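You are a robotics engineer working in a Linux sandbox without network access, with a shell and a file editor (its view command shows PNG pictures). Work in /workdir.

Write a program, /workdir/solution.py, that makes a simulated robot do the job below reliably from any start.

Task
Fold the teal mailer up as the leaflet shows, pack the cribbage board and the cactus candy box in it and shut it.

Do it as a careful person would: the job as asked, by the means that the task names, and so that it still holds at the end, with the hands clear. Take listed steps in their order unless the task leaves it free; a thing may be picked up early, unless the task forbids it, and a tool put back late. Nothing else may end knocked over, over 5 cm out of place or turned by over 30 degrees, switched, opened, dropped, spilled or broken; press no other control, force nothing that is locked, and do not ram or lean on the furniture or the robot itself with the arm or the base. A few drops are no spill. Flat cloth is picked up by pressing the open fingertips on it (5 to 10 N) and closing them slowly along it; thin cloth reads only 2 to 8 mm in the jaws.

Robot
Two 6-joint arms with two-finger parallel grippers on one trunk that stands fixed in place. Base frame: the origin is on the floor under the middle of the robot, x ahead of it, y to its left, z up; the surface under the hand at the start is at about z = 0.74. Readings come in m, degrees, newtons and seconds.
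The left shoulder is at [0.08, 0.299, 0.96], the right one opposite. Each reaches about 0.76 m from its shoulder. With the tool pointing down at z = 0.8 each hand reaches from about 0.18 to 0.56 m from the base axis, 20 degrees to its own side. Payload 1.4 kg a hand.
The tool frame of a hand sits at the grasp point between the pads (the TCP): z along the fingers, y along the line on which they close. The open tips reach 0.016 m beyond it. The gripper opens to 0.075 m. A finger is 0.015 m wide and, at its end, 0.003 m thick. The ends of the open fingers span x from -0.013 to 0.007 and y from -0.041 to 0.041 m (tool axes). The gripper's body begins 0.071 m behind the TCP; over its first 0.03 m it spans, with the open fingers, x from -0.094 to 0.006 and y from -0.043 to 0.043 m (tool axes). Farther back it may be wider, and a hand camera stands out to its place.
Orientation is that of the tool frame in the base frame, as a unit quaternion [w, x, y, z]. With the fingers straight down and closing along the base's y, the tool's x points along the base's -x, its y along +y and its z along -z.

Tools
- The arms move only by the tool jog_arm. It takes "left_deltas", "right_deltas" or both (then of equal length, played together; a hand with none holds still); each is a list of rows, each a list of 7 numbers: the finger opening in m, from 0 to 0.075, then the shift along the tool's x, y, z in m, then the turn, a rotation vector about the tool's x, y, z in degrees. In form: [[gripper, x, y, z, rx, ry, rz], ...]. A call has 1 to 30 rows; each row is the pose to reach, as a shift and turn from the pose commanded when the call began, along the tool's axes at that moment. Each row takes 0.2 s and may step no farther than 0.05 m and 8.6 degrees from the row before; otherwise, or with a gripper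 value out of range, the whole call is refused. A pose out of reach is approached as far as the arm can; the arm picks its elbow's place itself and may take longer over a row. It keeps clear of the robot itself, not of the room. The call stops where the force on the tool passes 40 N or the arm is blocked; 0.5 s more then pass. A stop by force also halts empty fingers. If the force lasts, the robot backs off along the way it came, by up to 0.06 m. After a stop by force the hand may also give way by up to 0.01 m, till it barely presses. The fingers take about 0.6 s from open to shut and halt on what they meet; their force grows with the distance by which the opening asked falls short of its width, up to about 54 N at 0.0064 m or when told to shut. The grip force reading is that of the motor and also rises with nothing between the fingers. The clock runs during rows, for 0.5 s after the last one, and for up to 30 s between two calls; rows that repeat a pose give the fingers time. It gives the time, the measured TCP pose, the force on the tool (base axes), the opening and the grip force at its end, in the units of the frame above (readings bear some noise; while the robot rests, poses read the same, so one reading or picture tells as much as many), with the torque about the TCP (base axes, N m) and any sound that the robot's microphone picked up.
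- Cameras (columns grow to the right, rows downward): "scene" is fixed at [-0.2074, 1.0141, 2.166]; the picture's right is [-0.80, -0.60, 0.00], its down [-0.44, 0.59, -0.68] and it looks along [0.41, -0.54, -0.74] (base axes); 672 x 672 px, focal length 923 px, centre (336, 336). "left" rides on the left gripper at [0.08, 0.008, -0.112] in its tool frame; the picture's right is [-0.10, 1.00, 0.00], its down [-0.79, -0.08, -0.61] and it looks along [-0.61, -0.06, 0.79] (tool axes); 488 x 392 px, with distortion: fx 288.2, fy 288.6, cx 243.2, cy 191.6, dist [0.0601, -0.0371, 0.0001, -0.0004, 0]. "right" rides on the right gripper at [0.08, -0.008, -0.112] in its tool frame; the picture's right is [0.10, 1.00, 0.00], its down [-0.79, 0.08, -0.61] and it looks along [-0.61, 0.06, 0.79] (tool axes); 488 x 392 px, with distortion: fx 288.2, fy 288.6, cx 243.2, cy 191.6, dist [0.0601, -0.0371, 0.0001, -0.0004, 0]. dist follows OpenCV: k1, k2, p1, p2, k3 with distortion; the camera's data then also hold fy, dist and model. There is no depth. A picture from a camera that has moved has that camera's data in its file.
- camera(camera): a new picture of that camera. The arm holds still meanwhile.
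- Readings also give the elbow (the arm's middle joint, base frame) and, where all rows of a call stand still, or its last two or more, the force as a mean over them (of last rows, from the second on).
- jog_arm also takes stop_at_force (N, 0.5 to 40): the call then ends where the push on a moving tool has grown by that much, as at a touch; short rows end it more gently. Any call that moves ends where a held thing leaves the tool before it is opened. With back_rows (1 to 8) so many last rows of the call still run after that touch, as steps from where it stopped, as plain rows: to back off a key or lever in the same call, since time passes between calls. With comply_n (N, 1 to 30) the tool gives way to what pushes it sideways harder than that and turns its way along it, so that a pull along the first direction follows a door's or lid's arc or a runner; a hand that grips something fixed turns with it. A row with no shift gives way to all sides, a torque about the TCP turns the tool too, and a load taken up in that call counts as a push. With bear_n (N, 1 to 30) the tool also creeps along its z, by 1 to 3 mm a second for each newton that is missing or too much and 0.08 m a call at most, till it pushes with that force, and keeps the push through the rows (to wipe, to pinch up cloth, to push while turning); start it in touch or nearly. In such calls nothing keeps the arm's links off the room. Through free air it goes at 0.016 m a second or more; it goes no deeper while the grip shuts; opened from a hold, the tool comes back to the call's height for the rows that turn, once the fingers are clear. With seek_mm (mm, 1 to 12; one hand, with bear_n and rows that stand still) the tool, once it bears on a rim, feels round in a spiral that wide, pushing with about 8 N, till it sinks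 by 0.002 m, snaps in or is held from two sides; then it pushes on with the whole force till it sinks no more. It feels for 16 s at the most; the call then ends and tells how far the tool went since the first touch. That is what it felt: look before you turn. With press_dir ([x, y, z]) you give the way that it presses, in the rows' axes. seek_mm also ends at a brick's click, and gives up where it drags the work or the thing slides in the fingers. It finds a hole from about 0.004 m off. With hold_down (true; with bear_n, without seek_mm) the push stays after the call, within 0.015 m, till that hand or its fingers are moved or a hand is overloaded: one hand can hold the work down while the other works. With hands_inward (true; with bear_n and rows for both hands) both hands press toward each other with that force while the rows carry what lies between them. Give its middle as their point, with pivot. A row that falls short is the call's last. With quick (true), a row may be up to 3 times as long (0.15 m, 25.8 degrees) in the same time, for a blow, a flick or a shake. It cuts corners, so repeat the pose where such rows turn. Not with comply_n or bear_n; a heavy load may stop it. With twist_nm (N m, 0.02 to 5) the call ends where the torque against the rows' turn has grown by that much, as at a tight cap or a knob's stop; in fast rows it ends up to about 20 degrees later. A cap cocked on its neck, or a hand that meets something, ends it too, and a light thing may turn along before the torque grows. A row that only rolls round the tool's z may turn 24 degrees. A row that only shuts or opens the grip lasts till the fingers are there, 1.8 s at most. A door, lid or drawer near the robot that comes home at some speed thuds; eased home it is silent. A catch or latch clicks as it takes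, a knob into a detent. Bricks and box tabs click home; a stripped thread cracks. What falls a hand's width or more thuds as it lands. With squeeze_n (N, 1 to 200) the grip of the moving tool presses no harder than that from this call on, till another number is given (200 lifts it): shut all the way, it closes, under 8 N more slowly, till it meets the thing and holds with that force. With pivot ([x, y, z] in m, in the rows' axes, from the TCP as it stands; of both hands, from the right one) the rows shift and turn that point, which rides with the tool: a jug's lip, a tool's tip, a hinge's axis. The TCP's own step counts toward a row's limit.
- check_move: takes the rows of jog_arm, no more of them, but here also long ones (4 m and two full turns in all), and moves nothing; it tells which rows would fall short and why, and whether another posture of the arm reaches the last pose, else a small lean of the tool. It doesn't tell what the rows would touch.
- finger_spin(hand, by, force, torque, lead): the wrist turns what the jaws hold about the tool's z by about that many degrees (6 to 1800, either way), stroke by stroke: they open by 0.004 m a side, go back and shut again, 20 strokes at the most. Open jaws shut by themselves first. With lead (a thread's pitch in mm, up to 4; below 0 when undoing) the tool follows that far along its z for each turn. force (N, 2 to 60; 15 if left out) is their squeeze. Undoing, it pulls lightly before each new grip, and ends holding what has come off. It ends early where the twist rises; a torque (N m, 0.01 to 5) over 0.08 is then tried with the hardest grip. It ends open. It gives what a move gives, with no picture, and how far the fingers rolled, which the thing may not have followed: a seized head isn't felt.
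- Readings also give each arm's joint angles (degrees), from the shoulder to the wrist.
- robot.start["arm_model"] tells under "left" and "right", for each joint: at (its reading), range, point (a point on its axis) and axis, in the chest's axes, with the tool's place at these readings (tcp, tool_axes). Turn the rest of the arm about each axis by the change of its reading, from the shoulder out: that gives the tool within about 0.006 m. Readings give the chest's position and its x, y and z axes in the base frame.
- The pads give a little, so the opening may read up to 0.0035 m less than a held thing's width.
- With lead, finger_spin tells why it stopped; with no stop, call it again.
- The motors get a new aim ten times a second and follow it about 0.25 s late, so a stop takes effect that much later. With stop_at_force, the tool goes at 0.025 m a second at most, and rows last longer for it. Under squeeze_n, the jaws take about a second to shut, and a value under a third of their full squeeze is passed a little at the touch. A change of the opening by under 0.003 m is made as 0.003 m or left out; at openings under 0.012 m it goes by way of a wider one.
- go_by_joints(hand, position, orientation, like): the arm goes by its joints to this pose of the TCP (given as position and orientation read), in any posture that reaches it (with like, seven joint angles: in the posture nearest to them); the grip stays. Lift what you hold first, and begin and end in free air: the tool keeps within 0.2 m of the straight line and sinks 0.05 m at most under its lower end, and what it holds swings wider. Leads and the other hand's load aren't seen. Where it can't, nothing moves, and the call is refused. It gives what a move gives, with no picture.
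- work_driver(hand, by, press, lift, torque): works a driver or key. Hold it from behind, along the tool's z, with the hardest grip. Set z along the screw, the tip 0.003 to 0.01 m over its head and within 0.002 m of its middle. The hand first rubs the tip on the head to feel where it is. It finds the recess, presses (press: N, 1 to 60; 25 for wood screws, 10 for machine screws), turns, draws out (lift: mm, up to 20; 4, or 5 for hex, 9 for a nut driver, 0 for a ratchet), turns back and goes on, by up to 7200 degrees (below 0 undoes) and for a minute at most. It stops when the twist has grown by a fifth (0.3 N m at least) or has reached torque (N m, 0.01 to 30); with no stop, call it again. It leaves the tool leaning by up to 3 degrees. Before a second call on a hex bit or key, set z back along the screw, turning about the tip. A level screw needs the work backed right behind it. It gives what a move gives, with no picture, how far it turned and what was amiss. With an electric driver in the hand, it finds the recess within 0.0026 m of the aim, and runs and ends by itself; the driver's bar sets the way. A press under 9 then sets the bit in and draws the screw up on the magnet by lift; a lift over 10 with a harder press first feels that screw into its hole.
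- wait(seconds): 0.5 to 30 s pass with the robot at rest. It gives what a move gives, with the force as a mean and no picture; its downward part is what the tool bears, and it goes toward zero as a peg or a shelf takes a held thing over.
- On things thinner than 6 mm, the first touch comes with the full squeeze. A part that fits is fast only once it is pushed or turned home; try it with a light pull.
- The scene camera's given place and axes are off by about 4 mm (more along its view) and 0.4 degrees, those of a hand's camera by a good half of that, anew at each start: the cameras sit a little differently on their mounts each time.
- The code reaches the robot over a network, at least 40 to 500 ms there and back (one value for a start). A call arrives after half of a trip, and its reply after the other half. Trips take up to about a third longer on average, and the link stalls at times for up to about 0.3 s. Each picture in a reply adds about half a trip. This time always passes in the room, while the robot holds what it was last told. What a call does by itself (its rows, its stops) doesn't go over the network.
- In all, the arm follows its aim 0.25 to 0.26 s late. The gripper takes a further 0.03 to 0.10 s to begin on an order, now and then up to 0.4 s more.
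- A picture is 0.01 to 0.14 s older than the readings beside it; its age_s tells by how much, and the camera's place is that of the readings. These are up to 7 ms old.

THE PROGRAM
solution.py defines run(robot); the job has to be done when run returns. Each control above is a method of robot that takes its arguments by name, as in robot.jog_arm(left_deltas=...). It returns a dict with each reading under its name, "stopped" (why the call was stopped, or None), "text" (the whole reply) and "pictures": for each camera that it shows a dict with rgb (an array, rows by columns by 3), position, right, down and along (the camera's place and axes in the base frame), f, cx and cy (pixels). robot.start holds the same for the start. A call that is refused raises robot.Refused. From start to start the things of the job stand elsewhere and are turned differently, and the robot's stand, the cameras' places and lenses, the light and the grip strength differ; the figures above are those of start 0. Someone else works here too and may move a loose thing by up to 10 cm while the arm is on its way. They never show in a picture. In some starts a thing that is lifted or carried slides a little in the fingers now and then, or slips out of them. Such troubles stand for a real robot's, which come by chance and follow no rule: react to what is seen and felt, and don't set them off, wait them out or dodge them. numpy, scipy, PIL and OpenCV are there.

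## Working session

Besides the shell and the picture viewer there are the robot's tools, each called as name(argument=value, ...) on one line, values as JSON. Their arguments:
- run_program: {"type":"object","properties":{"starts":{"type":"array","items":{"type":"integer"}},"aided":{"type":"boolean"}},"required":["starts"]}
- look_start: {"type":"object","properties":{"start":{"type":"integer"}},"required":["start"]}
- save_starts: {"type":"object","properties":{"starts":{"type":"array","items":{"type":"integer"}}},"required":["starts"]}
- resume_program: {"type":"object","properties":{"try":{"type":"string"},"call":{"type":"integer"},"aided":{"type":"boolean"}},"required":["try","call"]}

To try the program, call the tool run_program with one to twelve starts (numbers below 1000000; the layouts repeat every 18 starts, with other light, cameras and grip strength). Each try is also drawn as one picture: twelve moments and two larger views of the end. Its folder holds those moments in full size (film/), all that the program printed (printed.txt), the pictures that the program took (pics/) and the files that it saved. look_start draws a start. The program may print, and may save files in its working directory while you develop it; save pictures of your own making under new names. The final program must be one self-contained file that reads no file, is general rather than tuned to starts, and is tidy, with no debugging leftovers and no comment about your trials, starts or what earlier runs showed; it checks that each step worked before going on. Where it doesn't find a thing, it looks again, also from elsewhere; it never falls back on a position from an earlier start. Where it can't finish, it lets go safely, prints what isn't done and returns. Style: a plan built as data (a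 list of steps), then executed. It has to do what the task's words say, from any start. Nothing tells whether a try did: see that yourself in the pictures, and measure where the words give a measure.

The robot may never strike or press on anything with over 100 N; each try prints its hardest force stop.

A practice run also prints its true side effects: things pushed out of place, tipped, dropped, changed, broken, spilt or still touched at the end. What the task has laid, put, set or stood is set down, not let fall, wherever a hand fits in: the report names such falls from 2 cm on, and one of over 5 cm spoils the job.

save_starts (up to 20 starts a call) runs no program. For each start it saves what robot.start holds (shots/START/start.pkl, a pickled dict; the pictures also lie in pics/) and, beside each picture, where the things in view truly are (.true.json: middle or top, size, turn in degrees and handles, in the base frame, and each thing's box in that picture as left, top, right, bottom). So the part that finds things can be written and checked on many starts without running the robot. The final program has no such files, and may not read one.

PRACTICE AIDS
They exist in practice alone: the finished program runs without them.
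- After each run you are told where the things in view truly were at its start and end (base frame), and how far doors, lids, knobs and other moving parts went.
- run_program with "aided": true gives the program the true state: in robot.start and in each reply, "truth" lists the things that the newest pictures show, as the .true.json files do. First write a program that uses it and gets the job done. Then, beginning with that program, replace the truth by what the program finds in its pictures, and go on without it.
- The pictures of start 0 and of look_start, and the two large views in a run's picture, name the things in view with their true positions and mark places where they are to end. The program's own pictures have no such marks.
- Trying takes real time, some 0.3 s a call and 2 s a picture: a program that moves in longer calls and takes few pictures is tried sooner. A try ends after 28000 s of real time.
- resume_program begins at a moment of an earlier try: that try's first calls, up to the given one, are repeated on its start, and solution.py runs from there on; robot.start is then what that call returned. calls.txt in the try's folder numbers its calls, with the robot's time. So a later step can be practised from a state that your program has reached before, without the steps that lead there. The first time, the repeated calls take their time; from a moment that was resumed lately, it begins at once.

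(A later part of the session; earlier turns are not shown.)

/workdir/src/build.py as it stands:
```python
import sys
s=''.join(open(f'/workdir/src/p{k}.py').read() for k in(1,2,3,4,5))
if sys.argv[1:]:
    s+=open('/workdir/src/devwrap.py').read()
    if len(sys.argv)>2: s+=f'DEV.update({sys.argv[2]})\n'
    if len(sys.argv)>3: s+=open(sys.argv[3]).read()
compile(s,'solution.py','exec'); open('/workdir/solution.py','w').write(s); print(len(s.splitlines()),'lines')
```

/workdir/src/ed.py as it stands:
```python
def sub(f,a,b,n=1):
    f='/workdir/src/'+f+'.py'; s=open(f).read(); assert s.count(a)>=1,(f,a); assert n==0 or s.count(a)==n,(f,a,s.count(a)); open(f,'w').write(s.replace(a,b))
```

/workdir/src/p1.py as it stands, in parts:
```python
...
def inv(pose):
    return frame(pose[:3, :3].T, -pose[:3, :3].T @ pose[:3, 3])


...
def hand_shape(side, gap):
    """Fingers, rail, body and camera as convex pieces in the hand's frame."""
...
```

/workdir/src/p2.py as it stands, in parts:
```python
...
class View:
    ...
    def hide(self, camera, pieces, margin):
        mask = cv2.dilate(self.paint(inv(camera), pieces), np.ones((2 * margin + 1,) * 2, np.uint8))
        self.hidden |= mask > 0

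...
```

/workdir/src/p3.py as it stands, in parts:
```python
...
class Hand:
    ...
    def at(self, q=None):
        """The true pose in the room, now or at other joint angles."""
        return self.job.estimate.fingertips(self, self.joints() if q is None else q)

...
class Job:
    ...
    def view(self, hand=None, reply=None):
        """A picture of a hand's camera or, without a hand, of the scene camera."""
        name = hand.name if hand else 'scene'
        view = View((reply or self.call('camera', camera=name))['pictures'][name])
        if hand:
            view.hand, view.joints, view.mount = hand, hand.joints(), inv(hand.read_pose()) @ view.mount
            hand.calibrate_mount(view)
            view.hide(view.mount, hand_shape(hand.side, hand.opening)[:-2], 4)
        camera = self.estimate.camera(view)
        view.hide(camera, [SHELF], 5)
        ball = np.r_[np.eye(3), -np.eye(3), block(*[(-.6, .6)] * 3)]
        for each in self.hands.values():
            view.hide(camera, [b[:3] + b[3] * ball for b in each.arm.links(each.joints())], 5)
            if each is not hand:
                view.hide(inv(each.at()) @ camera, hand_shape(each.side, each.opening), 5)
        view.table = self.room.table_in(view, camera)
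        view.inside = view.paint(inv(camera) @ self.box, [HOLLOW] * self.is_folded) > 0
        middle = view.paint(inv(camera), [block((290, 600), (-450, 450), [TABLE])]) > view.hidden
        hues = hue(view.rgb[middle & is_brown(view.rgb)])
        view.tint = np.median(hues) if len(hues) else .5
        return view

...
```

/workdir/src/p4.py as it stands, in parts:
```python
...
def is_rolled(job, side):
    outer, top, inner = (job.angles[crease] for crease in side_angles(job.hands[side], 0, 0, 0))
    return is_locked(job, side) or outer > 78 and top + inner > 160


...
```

resume_program(try="111_start11", call=682, aided=true)

```text
start 11: the program ran to its end; ended at 1148 s after 310 calls; force stops 0; side effects: none; picture: runs/114_start11/film.png
truly, at the start (base frame, m): teal mailer middle [0.408, 0.015, 0.741], turned -99.0 degrees; cribbage board middle [0.529, 0.264, 0.748], turned 51.0 degrees; teal mailer inside top [0.412, 0.014, 0.743], turned -99.0 degrees; cactus candy box middle [0.23, -0.163, 0.749], turned 91.0 degrees; teal mailer right front ear middle [0.31, -0.079, 0.741], turned to -0.0 degrees (shut 90.0, open 0.0); teal mailer right outer wall middle [0.389, -0.104, 0.741], turned to -0.0 degrees (shut 90.0, open 0.0); teal mailer right wall top middle [0.383, -0.138, 0.741], turned to -0.0 degrees (shut 90.0, open 0.0); teal mailer right inner wall middle [0.378, -0.172, 0.741], turned to -0.0 degrees (shut 90.0, open 0.0); teal mailer front wall middle [0.326, 0.028, 0.741], turned to 0.0 degrees (shut 90.0, open 0.0); teal mailer right back ear middle [0.471, -0.104, 0.741], turned to 0.0 degrees (shut 90.0, open 0.0); teal mailer back wall middle [0.49, 0.001, 0.741], turned to -0.0 degrees (shut 90.0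, open 0.0); teal mailer left front ear middle [0.344, 0.134, 0.741], turned to -0.0 degrees (shut 90.0, open 0.0); teal mailer right lid wing middle [0.554, -0.11, 0.741], turned to 0.0 degrees (shut 90.0, open 0.0); teal mailer left outer wall middle [0.427, 0.133, 0.741], turned to -0.0 degrees (shut 90.0, open 0.0); teal mailer lid middle [0.57, -0.011, 0.741], turned to -0.0 degrees (shut 90.0, open 0.0); teal mailer left back ear middle [0.505, 0.108, 0.741], turned to 0.0 degrees (shut 90.0, open 0.0)
truly, at the end (base frame, m): teal mailer left wall top middle [0.357, 0.132, 0.804], turned to 93.3 degrees (shut 90.0, open 0.0); teal mailer left outer wall middle [0.357, 0.135, 0.773], turned to 89.6 degrees (shut 90.0, open 0.0); teal mailer left lid wing middle [0.359, 0.123, 0.779], turned to 91.1 degrees (shut 90.0, open 0.0); teal mailer left inner wall middle [0.357, 0.128, 0.773], turned to 86.1 degrees (shut 90.0, open 0.0); teal mailer lid middle [0.357, 0.046, 0.802], turned to 91.3 degrees (shut 90.0, open 0.0); teal mailer front wall middle [0.305, 0.046, 0.773], turned to 89.2 degrees (shut 90.0, open 0.0); teal mailer tuck flap middle [0.308, 0.046, 0.772], turned to 88.3 degrees (shut 90.0, open 0.0); teal mailer right wall top middle [0.357, -0.039, 0.805], turned to 89.7 degrees (shut 90.0, open 0.0); teal mailer right outer wall middle [0.357, -0.042, 0.773], turned to 89.6 degrees (shut 90.0, open 0.0); teal mailer right inner wall middle [0.357, -0.035, 0.774], turned to 89.7 degrees (shut 90.0, open 0.0); teal mailer back wall middle [0.408, 0.046, 0.773], turned to 91.2 degrees (shut 90.0, open 0.0); teal mailer right lid wing middle [0.358, -0.031, 0.779], turned to 90.1 degrees (shut 90.0, open 0.0); mailer leaflet middle [0.589, -0.425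, 0.873], turned -90.0 degrees
truly, parts that move: teal mailer right front ear turns from 90 (shut) to 0 (open) degrees: -0 at the start, -0 to 89.5 on the way, 89.4 at the end; teal mailer right outer wall turns from 90 (shut) to 0 (open) degrees: -0 at the start, -0 to 89.6 on the way, 89.6 at the end; teal mailer right wall top turns from 90 (shut) to 0 (open) degrees: -0 at the start, -0 to 90.6 on the way, 89.7 at the end; teal mailer right inner wall turns from 90 (shut) to 0 (open) degrees: -0 at the start, -0 to 89.7 on the way, 89.7 at the end; teal mailer front wall turns from 90 (shut) to 0 (open) degrees: 0 at the start, 0 to 90.8 on the way, 89.2 at the end; teal mailer right back ear turns from 90 (shut) to 0 (open) degrees: 0 at the start, 0 to 89.5 on the way, 89.4 at the end; teal mailer back wall turns from 90 (shut) to 0 (open) degrees: -0 at the start, -0 to 91.2 on the way, 91.2 at the end; teal mailer left front ear turns from 90 (shut) to 0 (open) degrees: -0 at the start, -0 to 89.5 on the way, 89.4 at the end
DONE
box[361 52 -90] err[4 6 -0] fr=89 ba=93 li=90 fl=86 lfe=90 lbe=90 lo=89 lt=87(93) li=91(86) lw=92 rfe=90 rbe=90 ro=90 rt=86(90) ri=91 rw=90
```

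```bash
cd /workdir && ./sm 114; W=200 ./lg 114_start11 682 830 | grep -v "^ *!" | cut -c1-170 | head -90; W=220 ./lg 114_start11 980 1200 | tail -12
```

```text
114_start11 t=1148 real=304 cpu=62 pRt682 wLtiis696 pLt732 <click755> pcb762 b778 +795 b811 fLw828 fRw863 btf912 sl952 E992
684 press_tab |r[83 2 104] e[3 2 -1] F[0 -1 0] M[342 20 -87 0] fr=90 ba=89 lt=70 li=108 rt=89 ri=90
685 LOOK r 112/124 r[0 -1 0] box[345 25 -87] err[3 5 0] fr=89 ba=88 li=2 lbe=83(90) lt=58(70) li=105(108) rt=87 ri=91
687 press_tab |r[83 -1 78] e[3 -1 -2] F[0 0 0] 
689 press_tab |r[79 1 69] e[-1 1 1] F[1 0 1] 
691 press_tab |r[79 -2 64] e[-1 -2 -4] F[0 1 15] 
693 press_tab |r[76 -1 109] e[-4 -1 -1] F[0 0 -1] M[337 16 -89 0] 
694 LOOK r 103/124 r[-3 9 0] box[338 22 -89] err[1 6 0] fr=89 ba=88 lbe=83(90) lt=58(70) li=105(108) rt=87(91) ri=91
696 rest |r[331 -54 190] e[0 3 0] F[0 1 0] 
== work the left tab into its slot | call 696 t=767 real=9 cpu=2 chk=1 | box[338 22 -89] err[1 6 0] fr=89 ba=88 lbe=83(90) lt=58(70) li=105(108) rt=87(91) ri=91
698 take_hold |r[78 -56 91] e[1 -3 -4] F[0 0 1] g30.0/0 
699 LOOK r 83/120 r[0 0 1] box[338 22 -89] err[1 6 0] fr=89 ba=88 li=2 lbe=83(90) lo=94(90) lt=61(70) li=105(108) rt=87(91) ri=91
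701 take_hold |r[72 -57 78] e[4 -4 -4] F[0 -1 0] g30.0/0 
703 take_hold |r[35 -46 47] e[-5 7 5] F[0 -1 0] g30.0/0 
705 take_hold |r[33 -44 47] e[-7 8 6] F[1 1 0] g2.5/53 M[343 16 -89 1] 
  place [380 30 -95] usual (380, 30, -95) strain 0.00
707 carry |r[33 -43 6] e[-7 8 6] F[0 0 7] g2.5/53 
709 carry |r[23 -14 6] e[-4 -1 6] F[2 -2 4] g2.5/53 M[373 23 -94 0] 
710 LOOK r 62/66 r[-7 2 0] box[377 24 -94] err[4 1 0] fr=89 ba=88 li=2 lbe=83(90) lo=94(90) lt=64(70) li=105 rt=87(91) ri=91
712 station |r[30 -50 5] e[-3 -1 5] F[0 -2 8] g2.5/53 
714 seat_tab |l[-84 -4 96] e[0 -1 1] F[1 0 0] g28.0/0 
715 LOOK l 60/76 l[4 -1 1] box[378 28 -95] err[4 5 -1] fr=89 ba=87 li=2 lbe=83(90) lt=66(70) li=105 rt=87(91) ri=91
717 seat_tab |l[-83 -4 18] e[1 -1 -1] F[0 1 -1] g28.0/0 
720 rock_side |l[-84 -5 16] e[1 -2 -4] F[0 -1 2] g12.6/2 
722 rock_side |l[-83 -4 16] e[1 -1 4] F[-1 -3 4] g8.7/22 
724 rock_side |l[-84 -5 14] e[0 -2 2] F[-2 0 1] g25.8/0 lt=76 li=103
727 rock_side |l[-87 -25 117] e[-3 -1 -4] F[0 0 -1] g25.8/0 
730 LOOK lrs 261/303 l[-1 0 0] r[0 0 0] box[378 28 -95] err[4 5 0] fr=89 ba=87 li=3(-0) lbe=83(90) lt=87(77) li=105(102) rt=87(91) ri=91 rw=2
  inspect lo90>89 lt75>87 li105>105 260/303 | lo52>52 lt50>50 li62>62 230/325 | lo20>17 lt3>3 li3>3 239/348
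732 rest |l[-274 -112 189] e[-2 1 -2] F[-1 1 -1] g25.8/0 
== press the left tab home | call 732 t=806 real=48 cpu=9 chk=7 | box[378 28 -95] err[4 5 0] fr=89 ba=87 li=3(-0) lbe=83(90) lt=87(78) li=105(101) rt=87(91) ri=91 rw=2
  place [350 20 -90] usual (350, 20, -90) strain 0.00
734 carry |r[33 -50 7] e[-5 0 5] F[0 -2 5] g2.5/52 
736 carry |r[46 -66 7] e[-7 7 6] F[-1 1 2] g2.5/53 M[357 15 -90 2] 
737 LOOK r 57/74 r[4 -7 -1] box[357 24 -90] err[0 9 0] fr=89 ba=87 li=5(-0) lbe=83(90) lo=83(90) lt=80 li=105(101) lw=2 rt=87(91) ri=91 rw=2
739 let_go |r[37 -52 6] e[-5 5 6] F[1 0 1] g2.5/53 M[354 13 -90 2] 
741 let_go |r[41 -57 3] e[-2 0 3] F[0 0 1] g30.5/0 
743 let_go |r[83 -55 58] e[1 2 1] F[0 0 -1] g30.5/0 
744 LOOK r 80/106 r[-3 1 0] box[358 20 -91] err[6 7 -1] fr=89 ba=87 li=4(-0) lbe=83(90) lt=75(78) li=105(101) lw=5(1) rt=87(91) ri=91
746 rest |r[333 -87 156] e[1 -1 0] F[0 -1 -1] g30.5/0 
748 press_tab |l[-79 0 105] e[1 0 0] F[0 -1 0] 
751 LOOK lrs 344/422 l[-1 3 -1] r[-3 -6 0] box[355 18 -90] err[3 5 0] fr=89 ba=87 li=2 lbe=82(90) lt=61(78) li=105(101) rt=87(91) ri=91 rw=2
  inspect lo90>90 lt75>61 li105>105 344/422 | lo52>55 lt50>50 li62>62 232/367 | lo20>11 lt3>3 li3>3 239/404
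753 press_tab |l[-81 -1 80] e[-1 -1 0] F[-1 0 0] 
755 press_tab |l[-79 0 68] e[1 0 0] F[-1 0 1] lt=79 li=100
757 press_tab |l[-80 -1 65] e[0 -1 -3] F[1 0 15] lt=94 li=85
759 press_tab |l[-78 1 110] e[2 1 -1] F[0 0 0] M[346 19 -87 0] 
760 LOOK l 105/137 l[5 10 0] box[348 23 -88] err[2 4 -1] fr=89 ba=89 lt=88(94) li=91(85) rt=87(91) ri=91
762 rest |l[-288 -44 193] e[1 1 2] F[0 1 1] 
== pack the cribbage board | call 762 t=840 real=72 cpu=15 chk=11 | box[348 23 -88] err[2 4 -1] fr=89 ba=89 lt=88(94) li=91(85) rt=87(91) ri=91
764 approach |l[-391 3 89] e[2 -1 0] F[0 -2 1] g75.0/0 
765 ITEM cribb 1v [331 414 31] err[5 6 0]
767 pick_up |l[-394 -1 28] e[-2 0 -1] F[0 1 1] g75.0/0 
769 pick_up |l[-392 -1 4] e[-1 -1 -1] F[0 0 1] g75.0/0 
771 pick_up |l[-392 -1 3] e[0 -1 -1] F[0 0 3] g41.2/47 
773 pick_up |l[-392 -1 37] e[0 -1 -2] F[1 0 0] top45 g41.2/47 
775 pack |l[-205 -33 42] e[0 -1 1] F[0 0 -1] top43 g41.2/47 
777 pack |l[-162 -33 105] e[-2 -1 -1] F[-1 -1 -1] top104 g41.2/47 
778 LOOK l BAD 69/146 l[0 0 0] box[348 23 -88] err[2 4 -1] fr=89 ba=89 lt=88(94) li=91(85) rt=87(91) ri=91
780 LOOK lrs 281/423 l[1 -1 0] r[2 -2 0] box[348 24 -87] err[2 5 0] fr=89 ba=88 lt=88(94) li=91(85) rt=87(91) ri=91
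782 pack |l[1 -13 95] e[1 -3 -1] F[-2 -1 -1] top103 g41.2/47 
784 set_down |l[-1 4 23] e[-1 2 2] F[1 0 0] top72 g41.2/47 
786 set_down |l[-1 3 9] e[-1 1 2] F[0 0 3] top10 g41.2/47 
788 set_down |l[-1 4 9] e[-1 1 2] F[-1 0 3] top1 g51.0/0 M[342 18 -89 0] 
790 set_down |l[0 -10 92] e[0 1 -2] F[0 0 0] g51.0/0 
791 LOOK l 37/40 l[-1 1 0] box[348 23 -89] err[6 5 0] fr=89 ba=88 lt=88(94) li=91(85) rt=87(90) ri=91
793 pack |l[-148 -43 114] e[3 2 1] F[1 0 1] g51.0/0 
795 rest |l[-289 -53 193] e[-1 -3 2] F[0 -1 -1] g51.0/0 
795 ITEM cribb 1v [348 21 -89] err[3 4 0]
== pack the candy box | call 795 t=877 real=94 cpu=21 chk=14 | box[348 23 -89] err[6 5 0] fr=89 ba=88 lt=88(94) li=91(85) rt=87(90) ri=91
797 approach |r[432 -49 52] e[-1 3 -2] F[0 -1 0] g75.0/0 
798 ITEM candy 1v [328 -411 -1] err[1 3 -1]
800 pick_up |r[435 -53 -6] e[2 1 0] F[0 0 -1] g75.0/0 
802 pick_up |r[433 -57 -30] e[0 -3 2] F[-1 -1 0] g75.0/0 
804 pick_up |r[434 -57 -30] e[0 -3 1] F[0 0 2] g54.3/49 
806 pick_up |r[434 -55 4] e[1 -1 0] F[0 1 -2] top43 g54.3/49 
808 pack |r[229 -31 8] e[0 -4 -1] F[-1 1 -2] top43 g54.3/49 
810 pack |r[184 -30 73] e[1 -3 -1] F[1 0 0] top106 g54.3/49 
811 LOOK r BAD 50/138 r[0 0 0] box[348 23 -89] err[6 5 0] fr=89 ba=88 lt=88(94) li=91(85) rt=87(90) ri=91
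813 LOOK rls 250/404 l[-2 -4 1] r[-1 -2 0] box[345 23 -89] err[3 5 0] fr=89 ba=88 li=2(-0) lt=88(94) li=91(85) rt=87(90) ri=91 rw=3(1)
815 pack |r[24 -6 64] e[0 -1 0] F[2 -1 0] top105 g54.3/50 
817 set_down |r[26 9 4] e[3 2 -2] F[0 -1 0] top73 g54.3/49 
819 set_down |r[25 9 -6] e[1 1 2] F[1 0 2] top31 g54.3/50 
821 set_down |r[25 9 -6] e[1 2 2] F[1 0 2] top21 g64.4/0 
823 set_down |r[21 -5 76] e[-3 1 -1] F[1 -1 1] g64.4/0 
824 LOOK r 30/45 r[1 0 0] box[346 25 -89] err[4 7 0] fr=89 ba=88 li=2(-0) lt=88(94) li=91(85) rt=87(90) ri=91 rw=3(1)
826 pack |r[175 -43 100] e[-1 -2 3] F[-1 1 1] g64.4/0 
828 rest |r[333 -83 156] e[-1 1 0] F[0 0 0] g64.4/0 
828 ITEM candy 1v [346 29 93] err[2 8 1]
== fold the lid's left wing in | call 828 t=912 real=116 cpu=26 chk=16 | box[346 25 -89] err[4 7 0] fr=89 ba=88 li=2(-0) lt=88(94) li=91(85) rt=87(90) ri=91 rw=3(1)
830 take_hold |r[77 -53 94] e[0 0 -1] F[0 -1 1] g30.2/0 
982 LOOK lrs 271/373 l[0 -4 0] r[-2 -5 0] box[361 52 -90] err[4 6 0] fr=89 ba=93 li=90 fl=86 lt=87(93) li=91(86) lw=92 rt=86(90) ri=91 rw=90
  inspect ba91>93 li90>90 fl88>86 274/376 | li62>83 fl105>105 234/404 | li10>28 fl80>80 186/393 | li40>48 fl80>80 160/392
984 rest |l[-288 -72 191] e[-1 0 0] F[0 1 0] g70.3/0 
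986 clear_hands |l[-288 -72 191] e[0 0 0] F[0 0 0] g70.3/0 
988 clear_hands |r[363 -71 192] e[0 0 0] F[1 0 0] 
990 rest |l[-288 -72 191] e[-1 -1 0] F[-1 -1 1] g70.3/0 
992 rest |r[361 -69 189] e[-1 0 -1] F[0 0 0] 
== END | call 992 t=1148 real=304 cpu=62 chk=41 | box[361 52 -90] err[4 6 0] fr=89 ba=93 li=90 fl=86 lt=87(93) li=91(86) lw=92 rt=86(90) ri=91 rw=90
```

```bash
cd /workdir && python3 - <<'E'
exec(open('/workdir/src/ed.py').read())
sub('p4','top + inner > 160','top + inner > 145')
sub('p3','''                view.hide(inv(each.at()) @ camera, hand_shape(each.side, each.opening), 5)
''','''                view.hide(inv(each.at()) @ camera, hand_shape(each.side, each.opening), 5)
            if each.load:
                item, grasp = each.load
                view.hide(grasp @ inv(each.at()) @ camera, item.shape, 8)
''')
E
grep -n "def hide" -A8 src/p2.py; python3 src/build.py dev "halt=8"
```

```text
49:    def hide(self, camera, pieces, margin):
50-        mask = cv2.dilate(self.paint(inv(camera), pieces), np.ones((2 * margin + 1,) * 2, np.uint8))
51-        self.hidden |= mask > 0
52-
53-    def from_above(self, camera, points):
54-        """The colours at a grid of points of the room, and which of them are in sight."""
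55-        local = apply(inv(camera), points)
56-        pixels = self.pixels(local).astype(np.float32)
57-        free = cv2.remap(np.uint8(~self.hidden), pixels, None, cv2.INTER_NEAREST)
2459 lines
```

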